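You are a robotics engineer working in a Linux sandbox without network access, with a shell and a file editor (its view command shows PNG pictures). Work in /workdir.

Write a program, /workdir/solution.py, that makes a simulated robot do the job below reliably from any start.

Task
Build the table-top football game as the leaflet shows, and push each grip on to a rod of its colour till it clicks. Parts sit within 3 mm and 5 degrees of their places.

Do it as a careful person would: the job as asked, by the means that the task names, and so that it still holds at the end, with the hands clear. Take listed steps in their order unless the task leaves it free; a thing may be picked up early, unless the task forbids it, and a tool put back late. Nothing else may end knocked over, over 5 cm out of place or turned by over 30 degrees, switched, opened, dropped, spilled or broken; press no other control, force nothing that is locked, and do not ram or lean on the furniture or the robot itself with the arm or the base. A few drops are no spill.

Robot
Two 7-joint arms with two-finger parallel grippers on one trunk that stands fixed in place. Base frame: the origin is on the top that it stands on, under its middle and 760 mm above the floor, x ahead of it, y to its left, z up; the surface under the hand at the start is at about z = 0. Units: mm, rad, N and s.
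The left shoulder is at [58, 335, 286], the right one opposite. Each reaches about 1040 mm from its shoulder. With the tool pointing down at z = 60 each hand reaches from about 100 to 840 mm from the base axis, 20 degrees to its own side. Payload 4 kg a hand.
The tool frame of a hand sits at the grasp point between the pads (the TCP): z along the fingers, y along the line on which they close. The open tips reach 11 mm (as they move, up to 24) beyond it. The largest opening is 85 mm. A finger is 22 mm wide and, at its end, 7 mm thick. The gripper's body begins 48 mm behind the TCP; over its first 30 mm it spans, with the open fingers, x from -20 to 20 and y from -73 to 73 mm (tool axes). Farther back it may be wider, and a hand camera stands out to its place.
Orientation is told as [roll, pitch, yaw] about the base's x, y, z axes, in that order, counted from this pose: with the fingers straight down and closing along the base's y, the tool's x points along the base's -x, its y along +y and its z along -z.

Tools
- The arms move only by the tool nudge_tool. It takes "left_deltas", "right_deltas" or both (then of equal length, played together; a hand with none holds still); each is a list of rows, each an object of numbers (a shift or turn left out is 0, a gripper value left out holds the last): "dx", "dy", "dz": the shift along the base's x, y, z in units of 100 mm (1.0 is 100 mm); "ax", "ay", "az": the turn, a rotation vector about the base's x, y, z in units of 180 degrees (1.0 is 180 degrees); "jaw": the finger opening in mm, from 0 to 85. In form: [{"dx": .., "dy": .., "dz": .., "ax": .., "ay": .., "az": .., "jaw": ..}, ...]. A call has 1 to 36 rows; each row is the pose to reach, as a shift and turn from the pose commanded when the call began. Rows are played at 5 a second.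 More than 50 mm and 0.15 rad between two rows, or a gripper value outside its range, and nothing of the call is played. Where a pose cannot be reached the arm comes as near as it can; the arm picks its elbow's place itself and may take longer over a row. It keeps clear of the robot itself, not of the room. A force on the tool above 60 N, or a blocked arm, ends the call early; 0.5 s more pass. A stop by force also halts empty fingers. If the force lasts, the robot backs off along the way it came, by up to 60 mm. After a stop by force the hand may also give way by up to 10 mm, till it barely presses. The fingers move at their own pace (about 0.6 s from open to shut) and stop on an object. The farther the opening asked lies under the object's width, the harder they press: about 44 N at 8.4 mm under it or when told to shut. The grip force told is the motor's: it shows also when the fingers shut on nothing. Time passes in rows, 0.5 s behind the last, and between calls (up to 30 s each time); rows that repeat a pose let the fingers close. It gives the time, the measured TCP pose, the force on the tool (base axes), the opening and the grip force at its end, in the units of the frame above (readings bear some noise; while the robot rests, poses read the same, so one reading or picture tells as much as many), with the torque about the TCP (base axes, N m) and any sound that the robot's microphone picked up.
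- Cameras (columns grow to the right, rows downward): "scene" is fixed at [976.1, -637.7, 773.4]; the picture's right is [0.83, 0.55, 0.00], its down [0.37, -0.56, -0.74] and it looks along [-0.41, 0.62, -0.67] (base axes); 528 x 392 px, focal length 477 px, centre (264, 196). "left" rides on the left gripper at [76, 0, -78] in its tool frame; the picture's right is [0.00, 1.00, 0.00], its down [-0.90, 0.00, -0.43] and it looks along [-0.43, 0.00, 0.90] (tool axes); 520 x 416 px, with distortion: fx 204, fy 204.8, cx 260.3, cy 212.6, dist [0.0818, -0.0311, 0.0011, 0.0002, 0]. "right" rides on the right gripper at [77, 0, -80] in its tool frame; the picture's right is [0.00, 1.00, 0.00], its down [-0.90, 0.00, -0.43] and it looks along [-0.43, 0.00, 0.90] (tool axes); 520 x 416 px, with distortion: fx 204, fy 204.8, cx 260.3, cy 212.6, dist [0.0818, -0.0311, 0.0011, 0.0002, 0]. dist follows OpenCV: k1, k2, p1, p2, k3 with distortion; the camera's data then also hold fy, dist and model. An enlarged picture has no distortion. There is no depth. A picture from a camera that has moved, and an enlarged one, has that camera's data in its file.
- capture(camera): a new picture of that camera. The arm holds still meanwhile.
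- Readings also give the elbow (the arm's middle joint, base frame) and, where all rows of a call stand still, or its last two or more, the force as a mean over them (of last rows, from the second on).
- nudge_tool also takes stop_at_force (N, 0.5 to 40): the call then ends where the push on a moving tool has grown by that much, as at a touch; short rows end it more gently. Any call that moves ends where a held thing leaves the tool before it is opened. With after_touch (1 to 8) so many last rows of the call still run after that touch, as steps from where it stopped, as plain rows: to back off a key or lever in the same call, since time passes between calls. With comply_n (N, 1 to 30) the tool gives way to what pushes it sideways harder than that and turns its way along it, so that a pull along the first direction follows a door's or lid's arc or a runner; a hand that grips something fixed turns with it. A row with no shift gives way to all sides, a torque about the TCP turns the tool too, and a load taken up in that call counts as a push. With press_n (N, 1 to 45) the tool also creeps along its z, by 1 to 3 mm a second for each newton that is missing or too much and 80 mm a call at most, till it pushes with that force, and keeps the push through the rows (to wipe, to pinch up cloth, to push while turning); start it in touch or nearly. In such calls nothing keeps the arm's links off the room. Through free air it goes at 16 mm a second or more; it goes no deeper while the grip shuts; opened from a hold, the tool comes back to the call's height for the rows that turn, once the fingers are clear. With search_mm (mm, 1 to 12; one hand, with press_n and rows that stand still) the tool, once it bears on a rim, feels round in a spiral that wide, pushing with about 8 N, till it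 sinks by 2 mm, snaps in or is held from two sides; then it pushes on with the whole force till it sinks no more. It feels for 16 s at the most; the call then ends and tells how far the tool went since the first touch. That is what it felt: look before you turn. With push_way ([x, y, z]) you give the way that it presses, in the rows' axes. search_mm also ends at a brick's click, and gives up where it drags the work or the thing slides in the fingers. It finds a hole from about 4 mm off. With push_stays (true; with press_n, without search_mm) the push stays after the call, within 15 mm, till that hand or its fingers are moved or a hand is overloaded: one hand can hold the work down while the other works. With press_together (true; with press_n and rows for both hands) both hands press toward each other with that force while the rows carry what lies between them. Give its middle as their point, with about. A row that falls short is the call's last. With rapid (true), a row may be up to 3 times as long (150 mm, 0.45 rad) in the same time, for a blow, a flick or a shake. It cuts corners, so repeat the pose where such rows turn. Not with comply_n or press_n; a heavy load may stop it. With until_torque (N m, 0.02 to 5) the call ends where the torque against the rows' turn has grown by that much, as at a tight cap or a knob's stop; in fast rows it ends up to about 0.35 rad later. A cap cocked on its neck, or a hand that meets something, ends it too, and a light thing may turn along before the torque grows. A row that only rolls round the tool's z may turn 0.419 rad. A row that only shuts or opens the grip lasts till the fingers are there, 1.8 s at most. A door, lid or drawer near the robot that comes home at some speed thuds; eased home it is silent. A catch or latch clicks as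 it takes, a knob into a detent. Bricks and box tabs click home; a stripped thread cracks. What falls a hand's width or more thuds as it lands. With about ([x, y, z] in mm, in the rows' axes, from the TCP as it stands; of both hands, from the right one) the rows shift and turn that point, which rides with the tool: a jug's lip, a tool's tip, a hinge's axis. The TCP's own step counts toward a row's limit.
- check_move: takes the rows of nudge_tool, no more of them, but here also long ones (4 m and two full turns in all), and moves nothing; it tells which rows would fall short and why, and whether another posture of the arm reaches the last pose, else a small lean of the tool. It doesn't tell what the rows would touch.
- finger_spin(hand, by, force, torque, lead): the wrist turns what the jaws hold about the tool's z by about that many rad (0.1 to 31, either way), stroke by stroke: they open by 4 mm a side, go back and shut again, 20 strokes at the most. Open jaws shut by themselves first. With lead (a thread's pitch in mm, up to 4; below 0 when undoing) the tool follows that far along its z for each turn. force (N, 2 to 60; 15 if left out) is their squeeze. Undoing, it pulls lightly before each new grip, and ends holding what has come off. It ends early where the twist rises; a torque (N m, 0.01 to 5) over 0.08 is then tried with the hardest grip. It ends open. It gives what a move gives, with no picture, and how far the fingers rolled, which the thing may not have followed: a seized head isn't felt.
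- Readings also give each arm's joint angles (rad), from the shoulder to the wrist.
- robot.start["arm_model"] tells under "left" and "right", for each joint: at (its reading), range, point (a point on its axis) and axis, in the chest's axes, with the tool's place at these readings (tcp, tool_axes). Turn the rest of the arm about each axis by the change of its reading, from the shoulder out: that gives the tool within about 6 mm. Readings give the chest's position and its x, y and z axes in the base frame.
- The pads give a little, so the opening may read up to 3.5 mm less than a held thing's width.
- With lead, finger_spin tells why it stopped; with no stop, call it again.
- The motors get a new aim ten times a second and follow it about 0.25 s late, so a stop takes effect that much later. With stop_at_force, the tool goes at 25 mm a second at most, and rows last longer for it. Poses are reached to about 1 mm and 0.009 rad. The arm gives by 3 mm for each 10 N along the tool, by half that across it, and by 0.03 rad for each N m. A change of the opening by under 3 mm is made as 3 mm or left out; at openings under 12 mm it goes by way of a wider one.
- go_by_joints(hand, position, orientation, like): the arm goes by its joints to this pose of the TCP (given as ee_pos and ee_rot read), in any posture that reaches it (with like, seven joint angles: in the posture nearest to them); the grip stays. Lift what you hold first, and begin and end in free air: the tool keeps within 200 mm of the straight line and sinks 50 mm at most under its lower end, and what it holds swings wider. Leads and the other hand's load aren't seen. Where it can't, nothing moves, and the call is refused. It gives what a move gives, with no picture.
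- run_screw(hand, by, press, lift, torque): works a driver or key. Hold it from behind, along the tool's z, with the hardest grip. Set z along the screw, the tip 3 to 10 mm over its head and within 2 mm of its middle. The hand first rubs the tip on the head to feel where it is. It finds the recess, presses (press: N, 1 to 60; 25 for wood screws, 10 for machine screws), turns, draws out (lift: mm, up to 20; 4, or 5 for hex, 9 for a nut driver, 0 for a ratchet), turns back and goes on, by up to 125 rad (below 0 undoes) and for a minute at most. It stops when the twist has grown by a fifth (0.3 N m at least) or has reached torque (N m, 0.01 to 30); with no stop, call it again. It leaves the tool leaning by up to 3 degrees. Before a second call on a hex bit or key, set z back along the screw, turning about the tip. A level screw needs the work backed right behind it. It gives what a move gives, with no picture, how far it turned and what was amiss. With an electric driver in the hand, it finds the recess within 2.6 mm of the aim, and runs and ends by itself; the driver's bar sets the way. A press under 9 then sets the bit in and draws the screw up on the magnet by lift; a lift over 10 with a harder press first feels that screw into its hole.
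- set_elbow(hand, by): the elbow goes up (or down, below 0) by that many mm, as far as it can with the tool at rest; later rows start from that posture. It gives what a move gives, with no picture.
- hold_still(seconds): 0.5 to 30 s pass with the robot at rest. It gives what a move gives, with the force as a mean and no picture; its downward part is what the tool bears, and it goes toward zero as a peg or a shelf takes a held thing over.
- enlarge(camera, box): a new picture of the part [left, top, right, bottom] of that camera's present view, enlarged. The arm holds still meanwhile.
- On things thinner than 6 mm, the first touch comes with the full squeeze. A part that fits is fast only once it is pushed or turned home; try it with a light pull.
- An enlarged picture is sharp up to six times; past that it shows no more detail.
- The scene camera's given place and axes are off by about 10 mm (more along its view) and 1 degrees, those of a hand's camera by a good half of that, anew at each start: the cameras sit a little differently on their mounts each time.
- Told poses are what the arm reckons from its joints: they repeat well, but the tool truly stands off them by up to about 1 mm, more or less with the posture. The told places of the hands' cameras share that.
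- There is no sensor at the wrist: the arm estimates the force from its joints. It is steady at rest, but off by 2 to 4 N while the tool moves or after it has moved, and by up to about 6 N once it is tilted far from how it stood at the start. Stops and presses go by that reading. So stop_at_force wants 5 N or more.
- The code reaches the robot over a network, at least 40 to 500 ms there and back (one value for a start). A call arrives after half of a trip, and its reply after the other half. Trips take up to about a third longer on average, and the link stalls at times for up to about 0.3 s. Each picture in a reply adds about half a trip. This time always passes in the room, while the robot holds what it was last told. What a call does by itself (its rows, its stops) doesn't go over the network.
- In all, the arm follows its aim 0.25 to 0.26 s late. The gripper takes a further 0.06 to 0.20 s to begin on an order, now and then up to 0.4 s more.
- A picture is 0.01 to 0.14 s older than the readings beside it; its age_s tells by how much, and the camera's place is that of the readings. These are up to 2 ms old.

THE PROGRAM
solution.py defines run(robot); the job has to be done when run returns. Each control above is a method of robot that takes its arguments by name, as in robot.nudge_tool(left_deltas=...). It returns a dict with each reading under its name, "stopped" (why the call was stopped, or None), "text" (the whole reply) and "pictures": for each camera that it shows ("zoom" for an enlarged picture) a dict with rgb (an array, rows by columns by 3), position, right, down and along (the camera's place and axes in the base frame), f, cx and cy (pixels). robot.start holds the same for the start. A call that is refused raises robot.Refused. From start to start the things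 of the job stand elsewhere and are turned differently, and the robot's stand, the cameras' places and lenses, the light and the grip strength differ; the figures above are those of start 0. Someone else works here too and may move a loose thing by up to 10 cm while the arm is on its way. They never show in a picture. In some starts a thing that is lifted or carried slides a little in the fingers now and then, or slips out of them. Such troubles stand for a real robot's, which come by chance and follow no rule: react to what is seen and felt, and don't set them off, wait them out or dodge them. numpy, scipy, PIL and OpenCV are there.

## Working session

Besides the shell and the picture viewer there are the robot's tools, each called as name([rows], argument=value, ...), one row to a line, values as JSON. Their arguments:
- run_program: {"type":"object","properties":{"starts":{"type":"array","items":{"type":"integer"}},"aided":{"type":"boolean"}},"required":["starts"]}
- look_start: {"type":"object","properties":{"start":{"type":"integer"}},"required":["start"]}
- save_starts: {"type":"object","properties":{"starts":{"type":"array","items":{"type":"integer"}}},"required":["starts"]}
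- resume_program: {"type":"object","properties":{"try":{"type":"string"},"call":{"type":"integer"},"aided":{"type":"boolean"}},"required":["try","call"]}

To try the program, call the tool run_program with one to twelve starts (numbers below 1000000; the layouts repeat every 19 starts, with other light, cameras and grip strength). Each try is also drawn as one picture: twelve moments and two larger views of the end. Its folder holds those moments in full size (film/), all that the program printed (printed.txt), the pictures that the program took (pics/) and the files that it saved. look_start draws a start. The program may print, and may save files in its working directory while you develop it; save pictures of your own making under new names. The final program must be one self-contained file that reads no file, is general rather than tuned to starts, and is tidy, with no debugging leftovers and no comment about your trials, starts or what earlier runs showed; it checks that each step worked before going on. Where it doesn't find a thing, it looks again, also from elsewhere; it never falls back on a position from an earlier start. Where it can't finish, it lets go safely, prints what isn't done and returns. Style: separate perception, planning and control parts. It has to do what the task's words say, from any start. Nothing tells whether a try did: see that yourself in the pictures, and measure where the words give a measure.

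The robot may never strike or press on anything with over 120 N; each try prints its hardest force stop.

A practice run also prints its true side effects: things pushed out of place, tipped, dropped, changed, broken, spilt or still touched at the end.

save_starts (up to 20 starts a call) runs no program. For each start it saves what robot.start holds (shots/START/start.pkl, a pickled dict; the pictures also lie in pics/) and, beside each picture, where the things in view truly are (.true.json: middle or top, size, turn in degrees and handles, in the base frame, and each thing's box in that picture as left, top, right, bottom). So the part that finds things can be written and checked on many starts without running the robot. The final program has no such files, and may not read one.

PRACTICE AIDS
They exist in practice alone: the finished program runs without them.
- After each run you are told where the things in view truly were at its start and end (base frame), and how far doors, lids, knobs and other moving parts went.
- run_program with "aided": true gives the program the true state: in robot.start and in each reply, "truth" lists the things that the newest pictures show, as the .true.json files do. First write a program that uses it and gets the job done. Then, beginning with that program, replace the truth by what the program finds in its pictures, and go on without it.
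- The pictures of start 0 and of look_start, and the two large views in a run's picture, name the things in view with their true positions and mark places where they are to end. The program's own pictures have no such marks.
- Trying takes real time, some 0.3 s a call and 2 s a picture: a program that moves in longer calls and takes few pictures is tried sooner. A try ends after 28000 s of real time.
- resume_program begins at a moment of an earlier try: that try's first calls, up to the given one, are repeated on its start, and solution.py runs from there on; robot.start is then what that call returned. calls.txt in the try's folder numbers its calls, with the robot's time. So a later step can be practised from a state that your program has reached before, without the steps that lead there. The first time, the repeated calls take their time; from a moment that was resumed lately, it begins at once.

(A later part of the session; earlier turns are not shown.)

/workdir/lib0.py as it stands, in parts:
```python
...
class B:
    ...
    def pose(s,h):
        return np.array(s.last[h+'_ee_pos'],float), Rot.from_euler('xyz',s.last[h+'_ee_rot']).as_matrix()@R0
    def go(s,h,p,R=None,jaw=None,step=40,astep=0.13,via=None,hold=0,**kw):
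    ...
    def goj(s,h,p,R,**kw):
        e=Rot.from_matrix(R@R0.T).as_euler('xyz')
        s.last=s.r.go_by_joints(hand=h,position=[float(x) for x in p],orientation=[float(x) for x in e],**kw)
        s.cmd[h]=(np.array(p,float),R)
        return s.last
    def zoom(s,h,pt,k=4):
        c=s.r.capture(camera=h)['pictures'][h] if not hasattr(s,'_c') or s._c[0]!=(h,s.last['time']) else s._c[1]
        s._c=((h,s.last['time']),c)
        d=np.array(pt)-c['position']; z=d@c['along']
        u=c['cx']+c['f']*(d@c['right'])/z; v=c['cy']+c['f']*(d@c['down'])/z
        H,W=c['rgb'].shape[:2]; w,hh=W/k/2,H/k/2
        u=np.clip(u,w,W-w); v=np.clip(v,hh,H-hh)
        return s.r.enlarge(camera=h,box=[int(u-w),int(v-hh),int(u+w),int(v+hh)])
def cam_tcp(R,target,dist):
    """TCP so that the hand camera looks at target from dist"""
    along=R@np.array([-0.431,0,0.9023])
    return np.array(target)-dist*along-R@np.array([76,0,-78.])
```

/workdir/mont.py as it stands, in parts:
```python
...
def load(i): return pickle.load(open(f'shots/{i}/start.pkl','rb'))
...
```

View /workdir/v/b.png

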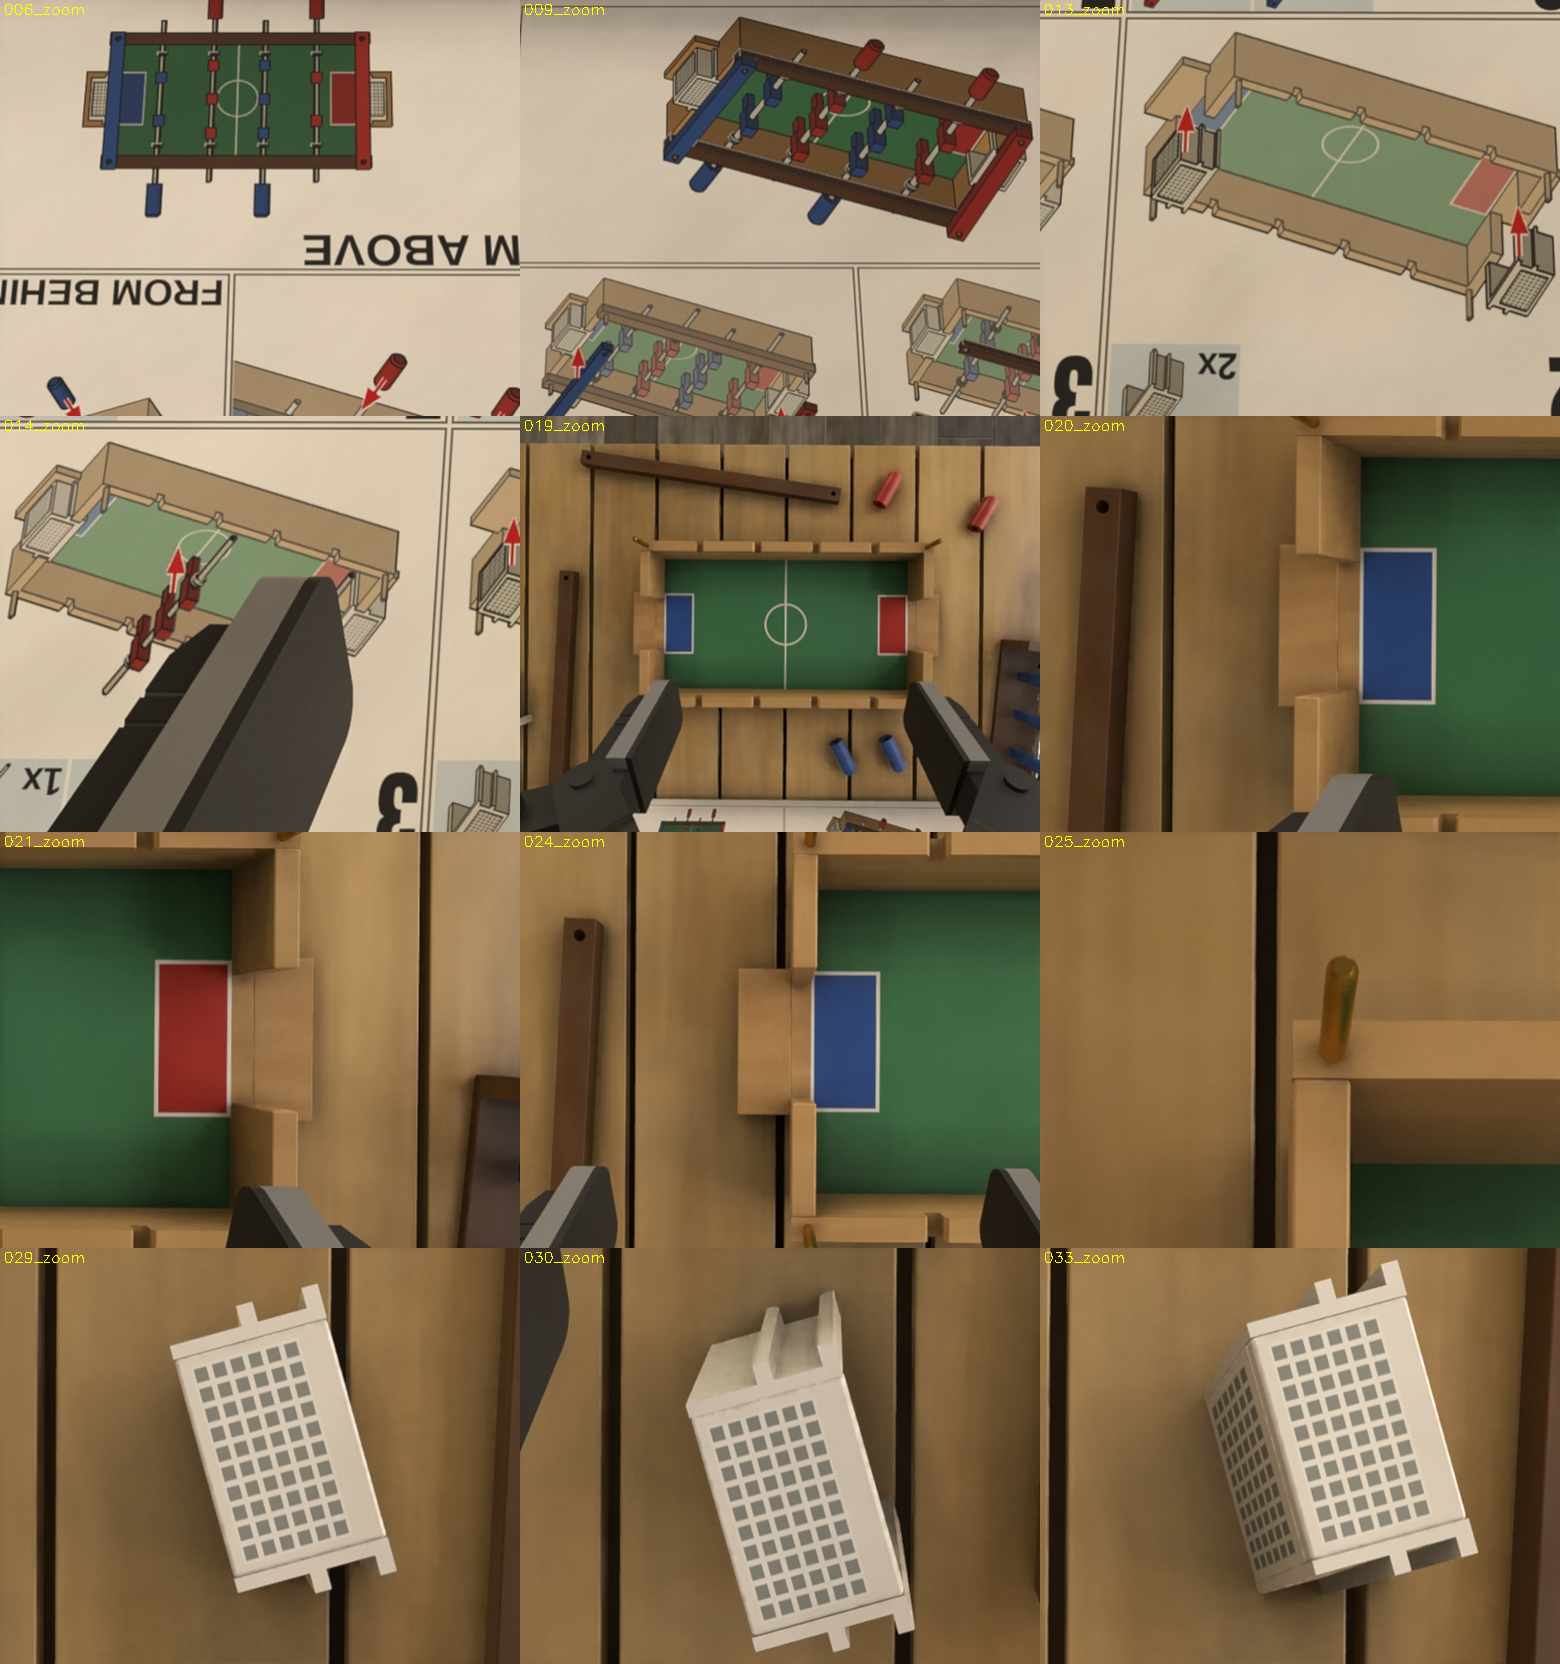

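View /workdir/v/a.png

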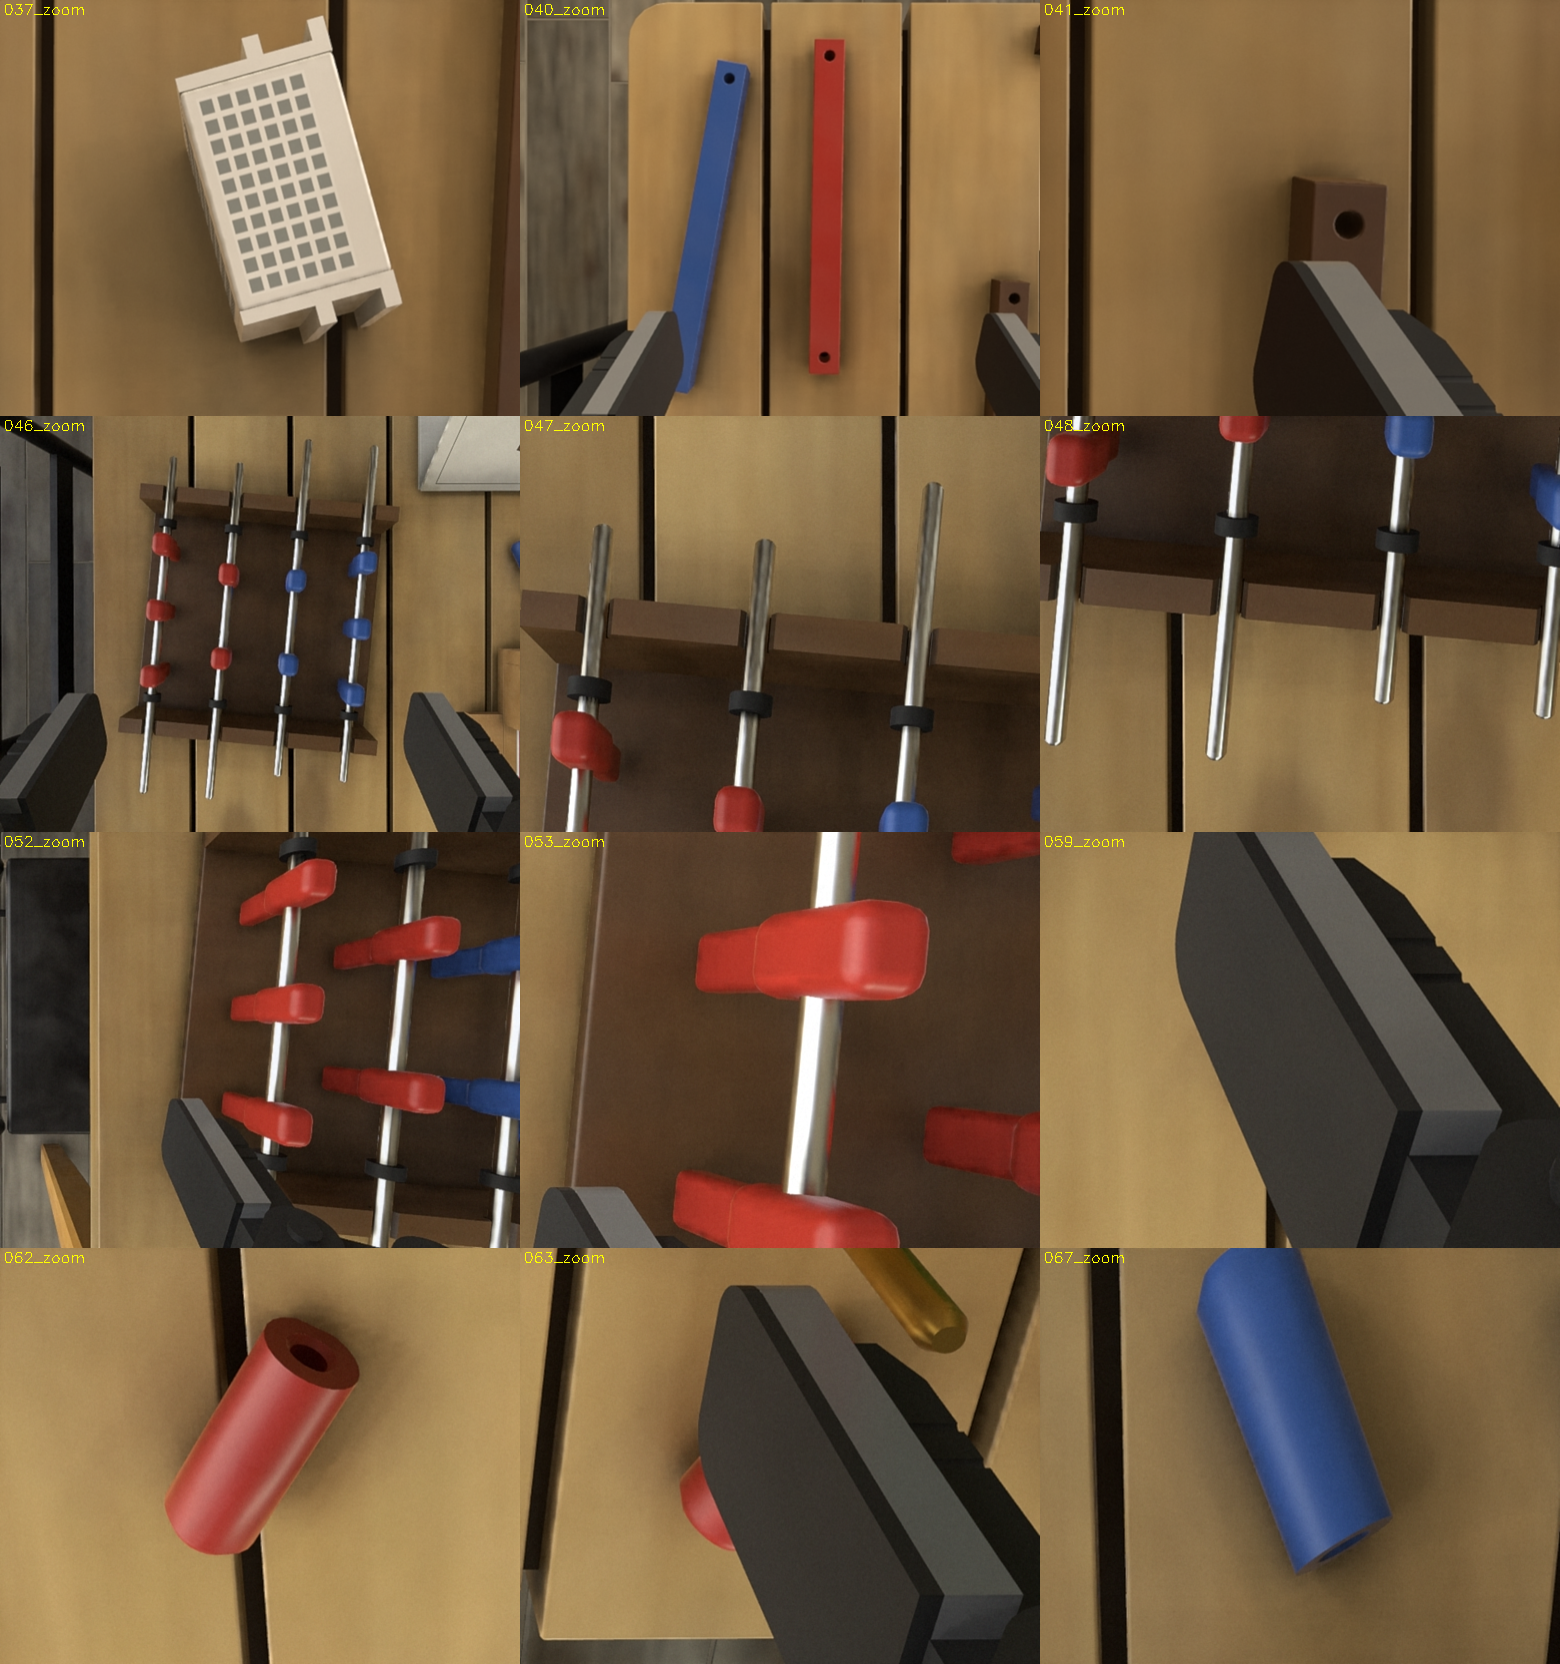

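View /workdir/v/m_left1.png

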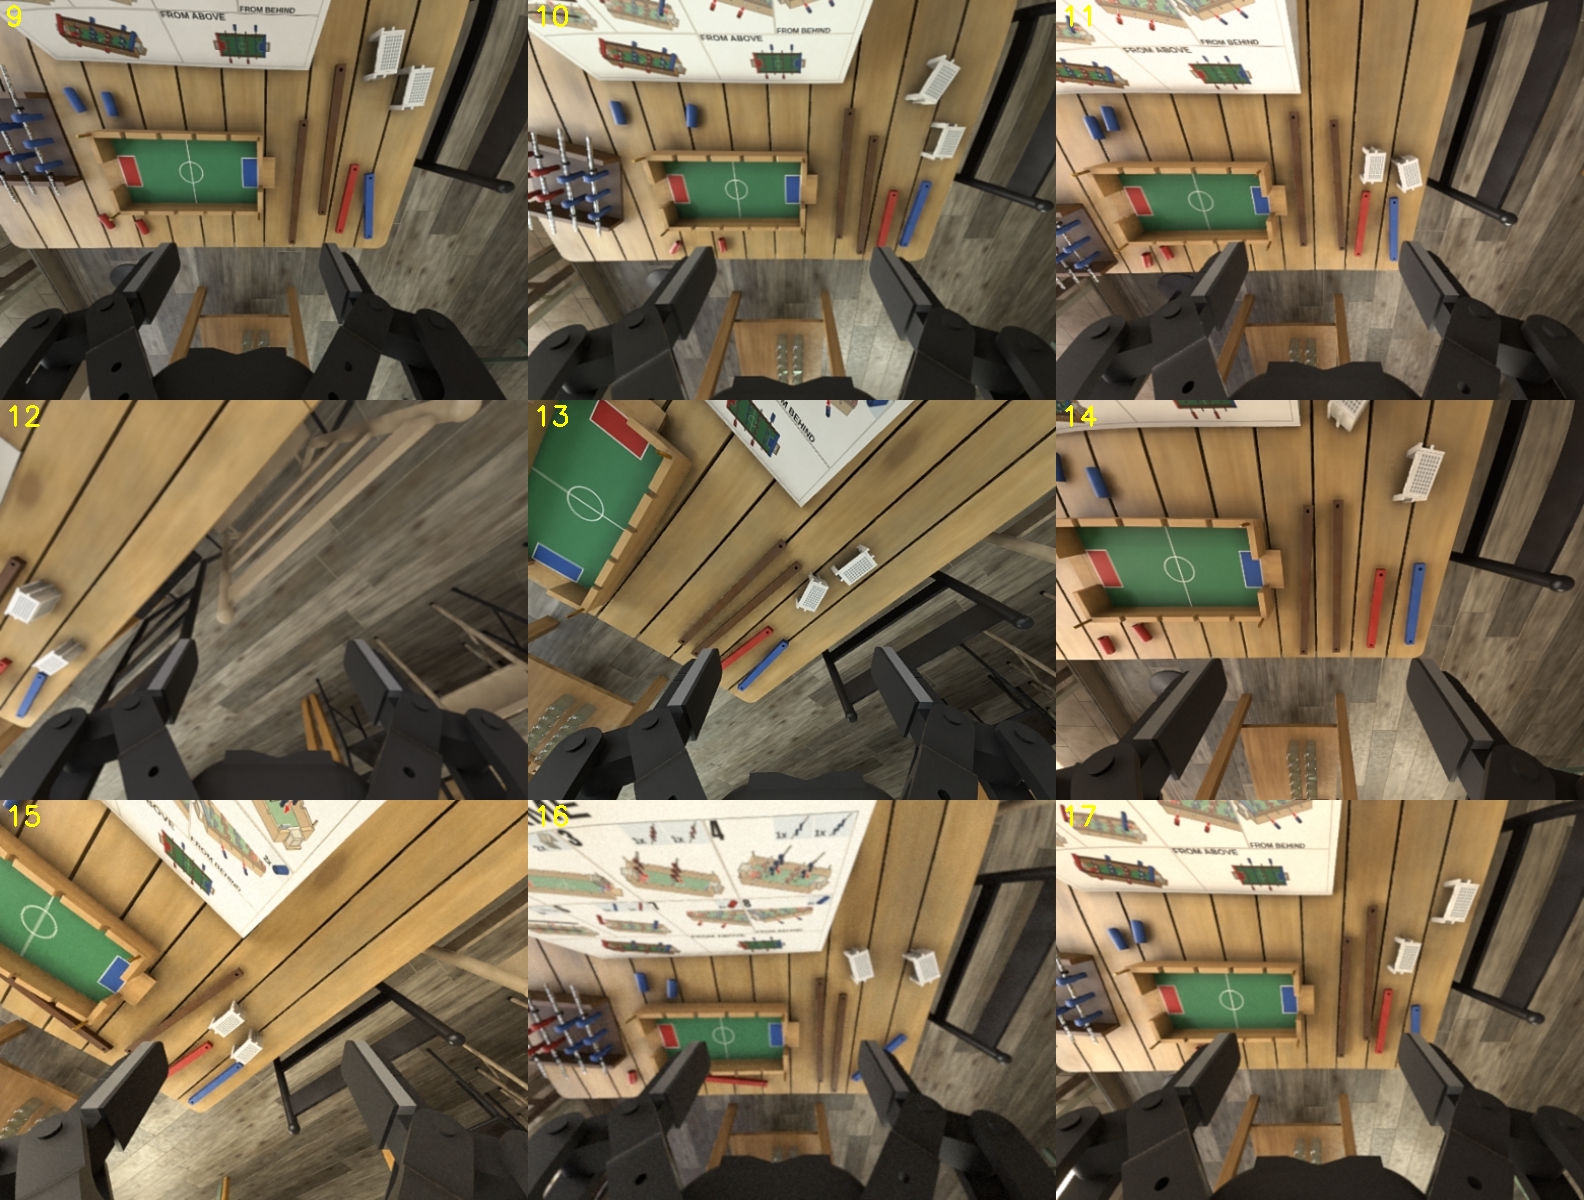

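View /workdir/v/m_scene1.png

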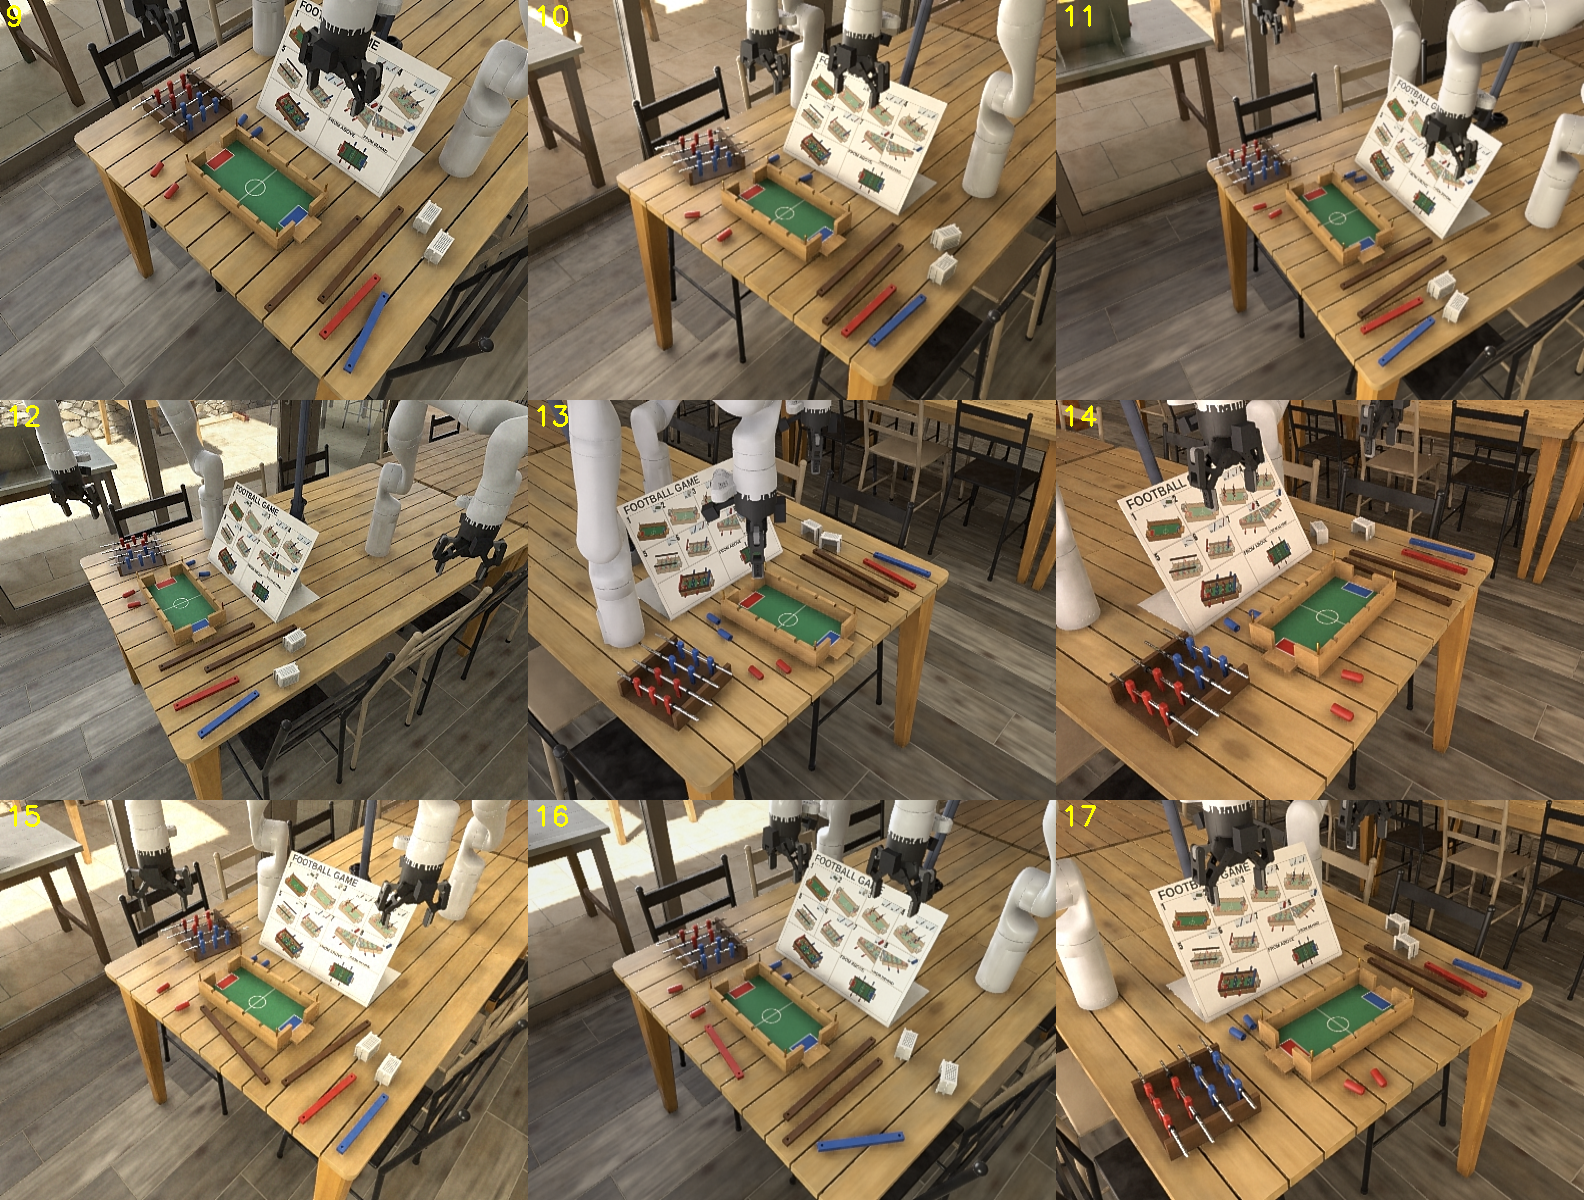

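```bash
cd /workdir; python3 - <<'E'
import pickle,numpy as np,json
np.set_printoptions(precision=3,suppress=True,linewidth=200)
from scipy.spatial.transform import Rotation as Rot
R0=np.diag([-1.,1,-1])
for i in range(0,19,2):
    d=pickle.load(open(f'shots/{i}/start.pkl','rb'))
    for h in ['left','right']:
        c=d['pictures'][h]; R=Rot.from_euler('xyz',d[h+'_ee_rot']).as_matrix()@R0
        print(i,h,R.T@(c['position']-d[h+'_ee_pos']),R.T@c['along'],R.T@c['right'],c['f'],c['fy'],c['cx'],c['cy'],c['dist'],c['rgb'].shape[:2],d['pictures']['scene']['f'])
for i in [7,4]:
  for c in ['left','right','scene']:
    for t in json.load(open(f'/workdir/shots/{i}/pics/000_{c}.true.json'))['things']:
        if 'leaf' in t['name']: print(t)
E
cat runs/005*/pics/020_zoom.json; ls -l --time-style=full-iso runs/005*/ runs/005*/pics | awk '{print $7,$9}' | sed -n '1,12p;$p'
```

```text
0 left [ 75.5    -0.024 -78.5  ] [-0.431 -0.     0.902] [0.001 1.    0.001] 204.0 204.8 260.3 212.6 [ 0.082 -0.031  0.001  0.     0.   ] (416, 520) 477.3
0 right [ 76.2   0.8 -79.6] [-0.431  0.     0.902] [ 0.  1. -0.] 204.0 204.8 260.3 212.6 [ 0.082 -0.031  0.001  0.     0.   ] (416, 520) 477.3
2 left [ 76.    0.9 -80. ] [-0.429 -0.001  0.903] [-0.     1.     0.001] 204.0 204.8 260.3 212.6 [ 0.082 -0.031  0.001  0.     0.   ] (416, 520) 372.8
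2 right [ 77.4   1.3 -79.4] [-0.43  -0.001  0.903] [0.    1.    0.001] 204.0 204.8 260.3 212.6 [ 0.082 -0.031  0.001  0.     0.   ] (416, 520) 372.8
4 left [ 77.4  -0.7 -79.9] [-0.431 -0.     0.902] [0. 1. 0.] 204.0 204.8 260.3 212.6 [ 0.082 -0.031  0.001  0.     0.   ] (416, 520) 358.5
4 right [ 78.02   -1.014 -78.776] [-0.431  0.     0.902] [ 0.001  1.    -0.   ] 204.0 204.8 260.3 212.6 [ 0.082 -0.031  0.001  0.     0.   ] (416, 520) 358.5
6 left [ 76.4     0.253 -79.6  ] [-0.43  -0.     0.903] [0.002 1.    0.001] 204.0 204.8 260.3 212.6 [ 0.082 -0.031  0.001  0.     0.   ] (416, 520) 464.1
6 right [ 76.441   1.    -79.553] [-0.43   0.001  0.903] [0.003 1.    0.001] 204.0 204.8 260.3 212.6 [ 0.082 -0.031  0.001  0.     0.   ] (416, 520) 464.1
8 left [ 77.7     0.46  -80.099] [-0.429 -0.     0.903] [0.001 1.    0.   ] 204.0 204.8 260.3 212.6 [ 0.082 -0.031  0.001  0.     0.   ] (416, 520) 398.6
8 right [ 78.243  -0.584 -79.558] [-0.429 -0.     0.903] [-0.  1.  0.] 204.0 204.8 260.3 212.6 [ 0.082 -0.031  0.001  0.     0.   ] (416, 520) 398.6
10 left [ 77.7   0.1 -79.8] [-0.429  0.001  0.903] [ 0.     1.    -0.001] 204.0 204.8 260.3 212.6 [ 0.082 -0.031  0.001  0.     0.   ] (416, 520) 538.5
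10 right [ 77.4  -0.4 -79.3] [-0.43   0.     0.903] [ 0.  1. -0.] 204.0 204.8 260.3 212.6 [ 0.082 -0.031  0.001  0.     0.   ] (416, 520) 538.5
12 left [ 77.34   -0.74  -80.056] [-0.43  -0.001  0.903] [-0.002  1.     0.   ] 204.0 204.8 260.3 212.6 [ 0.082 -0.031  0.001  0.     0.   ] (416, 520) 353.8
12 right [ 76.6  -0.8 -79.5] [-0.431 -0.     0.903] [-0.003  1.    -0.001] 204.0 204.8 260.3 212.6 [ 0.082 -0.031  0.001  0.     0.   ] (416, 520) 353.8
14 left [ 76.842  -0.586 -79.855] [-0.43  -0.     0.903] [0.001 1.    0.001] 204.0 204.8 260.3 212.6 [ 0.082 -0.031  0.001  0.     0.   ] (416, 520) 462.0
14 right [ 76.059  -0.352 -79.548] [-0.431 -0.     0.903] [0.001 1.    0.001] 204.0 204.8 260.3 212.6 [ 0.082 -0.031  0.001  0.     0.   ] (416, 520) 462.0
16 left [ 77.3  -0.9 -79.9] [-0.431  0.001  0.902] [-0.     1.    -0.001] 204.0 204.8 260.3 212.6 [ 0.082 -0.031  0.001  0.     0.   ] (416, 520) 425.1
16 right [ 76.657  -0.953 -79.547] [-0.431  0.001  0.903] [ 0.001  1.    -0.001] 204.0 204.8 260.3 212.6 [ 0.082 -0.031  0.001  0.     0.   ] (416, 520) 425.1
18 left [ 76.199   0.452 -79.9  ] [-0.43  -0.001  0.903] [-0.001  1.     0.   ] 204.0 204.8 260.3 212.6 [ 0.082 -0.031  0.001  0.     0.   ] (416, 520) 361.3
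18 right [ 76.959   0.8   -79.446] [-0.431  0.     0.902] [0. 1. 0.] 204.0 204.8 260.3 212.6 [ 0.082 -0.031  0.001  0.     0.   ] (416, 520) 361.3
{'name': 'football game leaflet', 'centre': [330.0, 118.0, 133.0], 'size': [420.0, 193.0, 265.0], 'yaw': 91.0, 'tilt': 0, 'foot_top_z': [0.0, 265.0], 'box': [-25, -15, 461, 163]}
{'name': 'football game leaflet', 'centre': [330.0, 118.0, 133.0], 'size': [420.0, 193.0, 265.0], 'yaw': 91.0, 'tilt': 0, 'foot_top_z': [0.0, 265.0], 'box': [308, -19, 546, 167]}
{'name': 'football game leaflet', 'centre': [330.0, 118.0, 133.0], 'size': [420.0, 193.0, 265.0], 'yaw': 91.0, 'tilt': 0, 'foot_top_z': [0.0, 265.0], 'box': [98, 49, 247, 211]}
{'name': 'football game leaflet', 'centre': [308.0, -169.0, 133.0], 'size': [420.0, 193.0, 265.0], 'yaw': 44.0, 'tilt': 0, 'foot_top_z': [0.0, 265.0], 'box': [77, -17, 429, 150]}
{'name': 'football game leaflet', 'centre': [308.0, -169.0, 133.0], 'size': [420.0, 193.0, 265.0], 'yaw': 44.0, 'tilt': 0, 'foot_top_z': [0.0, 265.0], 'box': [373, -19, 547, 189]}
{'name': 'football game leaflet', 'centre': [308.0, -169.0, 133.0], 'size': [420.0, 193.0, 265.0], 'yaw': 44.0, 'tilt': 0, 'foot_top_z': [0.0, 265.0], 'box': [270, 68, 395, 237]}
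{"position": [579.1, 25.2, 372.3], "right": [0.0067, -1.0, 0.0036], "down": [-1.0, -0.0066, 0.0075], "along": [-0.0075, -0.0037, -1.0], "f": 826.6, "cx": 626.5, "cy": 211.1, "age_s": 0.019} 
 
00:00:00.000000000 calls.txt
03:26:31.605883069 film
00:00:00.000000000 film.png
03:26:26.531268304 pics
03:26:20.530518871 printed.txt
03:25:35.935315656 solution.py
 
 
 
00:00:00.000000000 000_left.json
00:00:00.000000000 067_zoom.png
```

```bash
cd /workdir; mkdir -p src; cat > kin0.py <<'E'
class Arm:
    def __init__(s, model, start):
        A=np.array(start['chest axes'],float).T; c=np.array(start['chest position'],float)
        s.q0=np.array(model['at']); s.lo,s.hi=np.array(model['range']).T
        s.pt=np.array(model['point'])@A.T+c; s.ax=np.array(model['axis'])@A.T
        s.ax/=np.linalg.norm(s.ax,axis=1)[:,None]
        s.tcp=A@model['tcp']+c; s.R=Rot.from_matrix(A@np.array(model['tool_axes']).T).as_matrix()
    def fk(s,q):
        q=np.atleast_2d(q); n=len(q); R=np.tile(np.eye(3),(n,1,1)); t=np.zeros((n,3)); P=[];X=[]
        for j in range(7):
            P.append(R@s.pt[j]+t); X.append(R@s.ax[j])
            r=Rot.from_rotvec(np.outer(q[:,j]-s.q0[j],s.ax[j])).as_matrix()
            R=R@r; t=P[-1]-R@s.pt[j]
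        return np.stack(P,1),np.stack(X,1),R@s.tcp+t,R@s.R
    def ik(s,p,R,q,it=60):
        q=np.array(q,float)
        for _ in range(it):
            P,X,tp,tR=s.fk(q)
            e=np.hstack([(p-tp)/300,Rot.from_matrix(R@tR.transpose(0,2,1)).as_rotvec()])
            J=np.concatenate([np.cross(X,tp[:,None]-P)/300,X],2).transpose(0,2,1)
            d=(J.transpose(0,2,1)@np.linalg.solve(J@J.transpose(0,2,1)+1e-3*np.eye(6),e[...,None]))[...,0]
            q=q+d/np.maximum(1,np.abs(d).max(1)/0.4)[:,None]
        q=(q+np.pi)%(2*np.pi)-np.pi
        return q,np.linalg.norm(e,axis=1)
    def best(s,p,R,near):
        seeds=[[a,0.6,0,1.3,0,1.2,b] for a in(-0.8,0.5) for b in(-2,0,2)]+[[a,0.6,0,1.3,2.5,-1.2,b] for a in(-0.8,0.5) for b in(-2,0,2)]
        q,e=s.ik(np.array(p,float),R,seeds)
        m=np.minimum(q-s.lo,s.hi-q).min(1)
        c=np.abs(q-near).max(1)+100*(e>1e-3)+100*(m<0.1)+3*np.abs(q[:,2])
        i=c.argmin(); return q[i] if c[i]<90 else None
def look(b,h,target,dist,yaw,tilt,zooms,roll=0):
    """tilt: angle of the camera axis from vertical (25.5 = tool vertical)"""
    R=Rot.from_euler('z',yaw,degrees=True).as_matrix()@Rot.from_euler('y',25.5-tilt,degrees=True).as_matrix()@R0
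    p=cam_tcp(R,target,dist)
    q=b.arm[h].best(p,R,np.array(b.last[h+'_joint angles']))
    if q is None: print('unreachable',p,yaw,tilt); return
    p0,Ra=b.cmd[h]
    if p0[2]<190: b.go(h,[p0[0],p0[1],200])
    t=b.last['time']; q0=np.array(b.last[h+'_joint angles'])
    hi=np.array([p[0],p[1],max(p[2],200)])
    q=b.arm[h].best(hi,R,q0)
    if q is None: print('unreachable hi'); return
    try: b.goj(h,hi,R,like=[float(x) for x in q])
    except Exception as e: print('refused',e); return
    q1=np.array(b.last[h+'_joint angles'])
    print('goj dt %.1f dq %.2f'%(b.last['time']-t,np.abs(q1-q0).max()),'like',q.round(2),'got',q1.round(2),'err',(b.pose(h)[0]-hi).round(1))
    if p[2]<200: b.go(h,p,R); print('   after nudge',np.round(b.last[h+'_joint angles'],2),(b.pose(h)[0]-p).round(1))
    b.r.capture(camera=h)
    for pt,k in zooms:
        r=b.zoom(h,pt,k)
        import json; LOG.append(dict(h=h,pos=b.last[h+'_ee_pos'],rot=b.last[h+'_ee_rot'],w=b.last[h+'_width'],pic={k:v for k,v in r['pictures']['zoom'].items()}))
LOG=[]
E
cat > exp.py <<'E'
def run(robot):
    import pickle
    b=B(robot); b.arm={h:Arm(robot.start['arm_model'][h],robot.start) for h in('left','right')}
    b.go('right',[480,-420,330])
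    b.go('left',[520,150,330])
    C=np.array([575,25,10.])
    for yaw,tilt in[(0,0),(90,5),(180,0),(-90,5),(45,30),(135,30),(200,30)]:
        look(b,'left',C,330,yaw,tilt,[(C,1.6),(C+[0,120,0],3.5),(C+[0,-120,0],3.5)])
    look(b,'left',[495,100,55],150,180,0,[([495,60,56],6),([495,130,56],6),([495,169,70],6)])
    look(b,'left',[655,130,55],200,0,50,[([655,60,50],6),([655,130,50],6),([655,169,70],6)])
    look(b,'left',[575,170,40],190,-90,50,[([575,170,35],3),([603,170,50],6),([655,169,70],6)])
    look(b,'left',[575,170,50],150,90,0,[([575,170,55],3),([603,170,55],6),([547,170,55],6)])
    G=np.array([484,351,21.])
    for yaw,tilt,d in[(106,0,170),(106,50,200),(-74,50,200),(196,50,200),(16,50,200),(150,45,200)]:
        look(b,'left',G,d,yaw,tilt,[(G,5)])
    for yaw,tilt,d in[(180,0,200),(90,0,200),(90,40,220)]:
        look(b,'left',[675,379,12],d,yaw,tilt,[([675,379,12],2),([595,380,12],6),([755,378,12],6)])
    look(b,'left',[484,286,12],260,90,0,[([484,286,12],1.6),([340,294,12],6),([628,278,12],6)])
    # precision of small moves
    p,R=b.cmd['left']
    for d in [[0.3,0,0],[0.3,0,0],[0.3,0,0],[0.3,0,0],[-0.5,0,0],[-0.5,0,0],[-0.5,0,0],[0,0.5,0],[0,0.5,0],[0,-0.5,0],[0,-0.5,0],[0,0,-1],[0,0,-1],[0,0,-10],[0,0,0],[0,0,0]]:
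        p=p+d; b.go('left',p,R); q,Q=b.pose('left')
        print(d,(q-p).round(1),Rot.from_matrix(Q@R.T).as_rotvec().round(4),b.last['left_ft_force'],b.last['time'])
    pickle.dump(LOG,open('views.pkl','wb'))
E
cat lib0.py kin0.py exp.py > solution.py
```

```text
(no output)
```

run_program(starts=[6])

```text
start 6: the program ran to its end; ended at 188 s after 141 calls; force stops 0; side effects: none; picture: runs/006_start6/film.png
truly, at the start (base frame, mm): football game case middle [575.0, 25.0, 41.0], turned 90.0 degrees; red defence rod middle [475.0, -333.0, 34.0], turned 85.0 degrees; blue attack rod middle [463.0, -241.0, 34.0], turned -95.0 degrees; red attack rod middle [471.0, -378.0, 34.0], turned 85.0 degrees; blue defence rod middle [459.0, -286.0, 34.0], turned -95.0 degrees; goal middle [484.0, 351.0, 21.0], turned 106.0 degrees; side rail middle [747.0, 113.0, 6.0], turned -98.0 degrees; red end bar middle [675.0, 379.0, 6.0], turned 179.0 degrees; goal middle [376.0, 362.0, 21.0], turned 106.0 degrees; side rail middle [484.0, 286.0, 6.0], turned 177.0 degrees; blue end bar middle [664.0, 445.0, 6.0], turned 170.0 degrees; red grip middle [733.0, -92.0, 8.0], turned 61.0 degrees; blue grip middle [421.0, -43.0, 8.0], turned -63.0 degrees; red grip middle [706.0, -203.0, 8.0], turned 60.0 degrees; blue grip middle [425.0, -101.0, 8.0], turned -64.0 degrees; rod holder middle [467.0, -310.0, 23.0], turned 85.0 degrees
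truly, at the end (base frame, mm): football game case middle [575.0, 25.0, 41.0], turned 90.0 degrees; red defence rod middle [475.0, -333.0, 34.0], turned 85.0 degrees; blue attack rod middle [463.0, -241.0, 34.0], turned -95.0 degrees; red attack rod middle [471.0, -378.0, 34.0], turned 85.0 degrees; blue defence rod middle [459.0, -286.0, 34.0], turned -95.0 degrees; goal middle [484.0, 351.0, 21.0], turned 106.0 degrees; side rail middle [747.0, 113.0, 6.0], turned -98.0 degrees; red end bar middle [675.0, 379.0, 6.0], turned 179.0 degrees; goal middle [376.0, 362.0, 21.0], turned 106.0 degrees; side rail middle [484.0, 286.0, 6.0], turned 177.0 degrees; blue end bar middle [664.0, 445.0, 6.0], turned 170.0 degrees; red grip middle [733.0, -92.0, 8.0], turned 61.0 degrees; blue grip middle [421.0, -43.0, 8.0], turned -63.0 degrees; red grip middle [706.0, -203.0, 8.0], turned 60.0 degrees; blue grip middle [425.0, -101.0, 8.0], turned -64.0 degrees; rod holder middle [467.0, -310.0, 23.0], turned 85.0 degrees
[-0.2   0.81 -0.17  1.08  0.03  1.68 -0.23] got [-0.2   0.81 -0.18  1.08  0.03  1.68 -0.23] err [-0.4 -0.3  0.1]
   after nudge [-0.2   0.91 -0.16  1.19  0.04  1.47 -0.22] [-0.6  0.4 -0. ]
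unreachable [434.23444902 336.72995789 110.00476074] 16 50
goj dt 2.8 dq 0.65 like [0.13 0.68 0.06 1.29 0.11 1.48 0.43] got [0.12 0.68 0.05 1.29 0.11 1.48 0.42] err [0.4 0.3 0.1]
   after nudge [0.12 0.78 0.05 1.4  0.11 1.28 0.39] [-0.   0.5 -0.5]
goj dt 3.7 dq 0.95 like [-0.06  0.47  0.08  1.71 -0.18  0.52  0.25] got [-0.07  0.48  0.06  1.7  -0.16  0.53  0.24] err [ 0.4 -0.1  0. ]
   after nudge [-0.11  0.63  0.    1.81 -0.19  0.28  0.28] [ 0.3  0.  -0.9]
goj dt 5.9 dq 1.74 like [-0.3   0.95  0.11  0.79 -0.5   1.58  1.99] got [-0.31  0.95  0.1   0.78 -0.49  1.58  1.98] err [-0.1 -0.  -0.1]
   after nudge [-0.3   1.03  0.11  0.92 -0.52  1.4   2.08] [ 0.  -0.3  0.4]
goj dt 3.3 dq 0.78 like [ 0.1   0.84 -0.05  0.95  0.29  1.4   1.38] got [ 0.1   0.84 -0.04  0.95  0.28  1.4   1.38] err [-0.3 -0.4  1. ]
   after nudge [ 0.11  0.9  -0.04  1.07  0.3   1.22  1.33] [0.1 0.4 0.4]
goj dt 3.3 dq 0.79 like [-0.23  0.46  0.09  1.74 -0.51  1.15  2.14] got [-0.25  0.46  0.05  1.74 -0.5   1.14  2.13] err [-0.2  0.1  0. ]
   after nudge [-0.26  0.51  0.04  1.78 -0.51  1.06  2.17] [-0.5 -0.1 -0.4]
[0.3, 0, 0] [-0.6 -0.2 -0.1] [0.0011 0.     0.0002] [-0.7, -0.9, 1.7] 174.4
[0.3, 0, 0] [ 0.   0.5 -0.3] [0.0011 0.     0.0002] [-0.7, -1.1, 1.3] 175.3
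[0.3, 0, 0] [ 0.1 -0.3 -0.3] [0.0011 0.     0.0002] [-0.7, -1.0, 1.5] 176.3
[0.3, 0, 0] [-0.3 -0.2 -0.4] [0.0011 0.     0.0002] [-0.6, -0.9, 1.5] 177.2
[-0.5, 0, 0] [ 0.2 -0.2 -0.3] [0.0011 0.     0.0002] [-0.7, -0.9, 1.4] 178.1
[-0.5, 0, 0] [-0.   0.5 -0.4] [0.0011 0.     0.0002] [-0.5, -0.8, 1.0] 179.1
[-0.5, 0, 0] [-0.2 -0.3 -0.7] [0.0011 0.     0.0002] [-0.6, -0.5, 0.6] 180.0
[0, 0.5, 0] [-0.1 -0.7 -0.7] [0.0011 0.     0.0002] [-0.7, -0.5, 0.7] 180.9
[0, 0.5, 0] [ 0.2  0.5 -0.4] [0.0011 0.     0.0002] [-0.7, -1.0, 0.6] 181.9
[0, -0.5, 0] [ 0.1  0.9 -0.5] [0.0011 0.     0.0002] [-0.8, -1.0, 0.7] 182.8
[0, -0.5, 0] [-0.3 -0.2 -0.3] [0.0011 0.     0.0002] [-1.1, -0.2, 0.7] 183.7
[0, 0, -1] [-0.3 -0.1  0.7] [0.0011 0.     0.0002] [-1.0, -0.1, 0.5] 184.6
[0, 0, -1] [-0.2  0.   0.2] [0.0011 0.     0.0002] [-0.8, 0.1, 0.4] 185.6
[0, 0, -10] [-0.1 -0.4  0.4] [0.0011 0.     0.0002] [-0.4, -0.3, 2.1] 186.5
[0, 0, 0] [-0.  -0.2  0.5] [0.0011 0.     0.0002] [-0.5, -0.2, 2.1] 187.4
[0, 0, 0] [-0.  -0.2  0.5] [0.0011 0.     0.0002] [-0.3, -0.2, 2.1] 188.4
```

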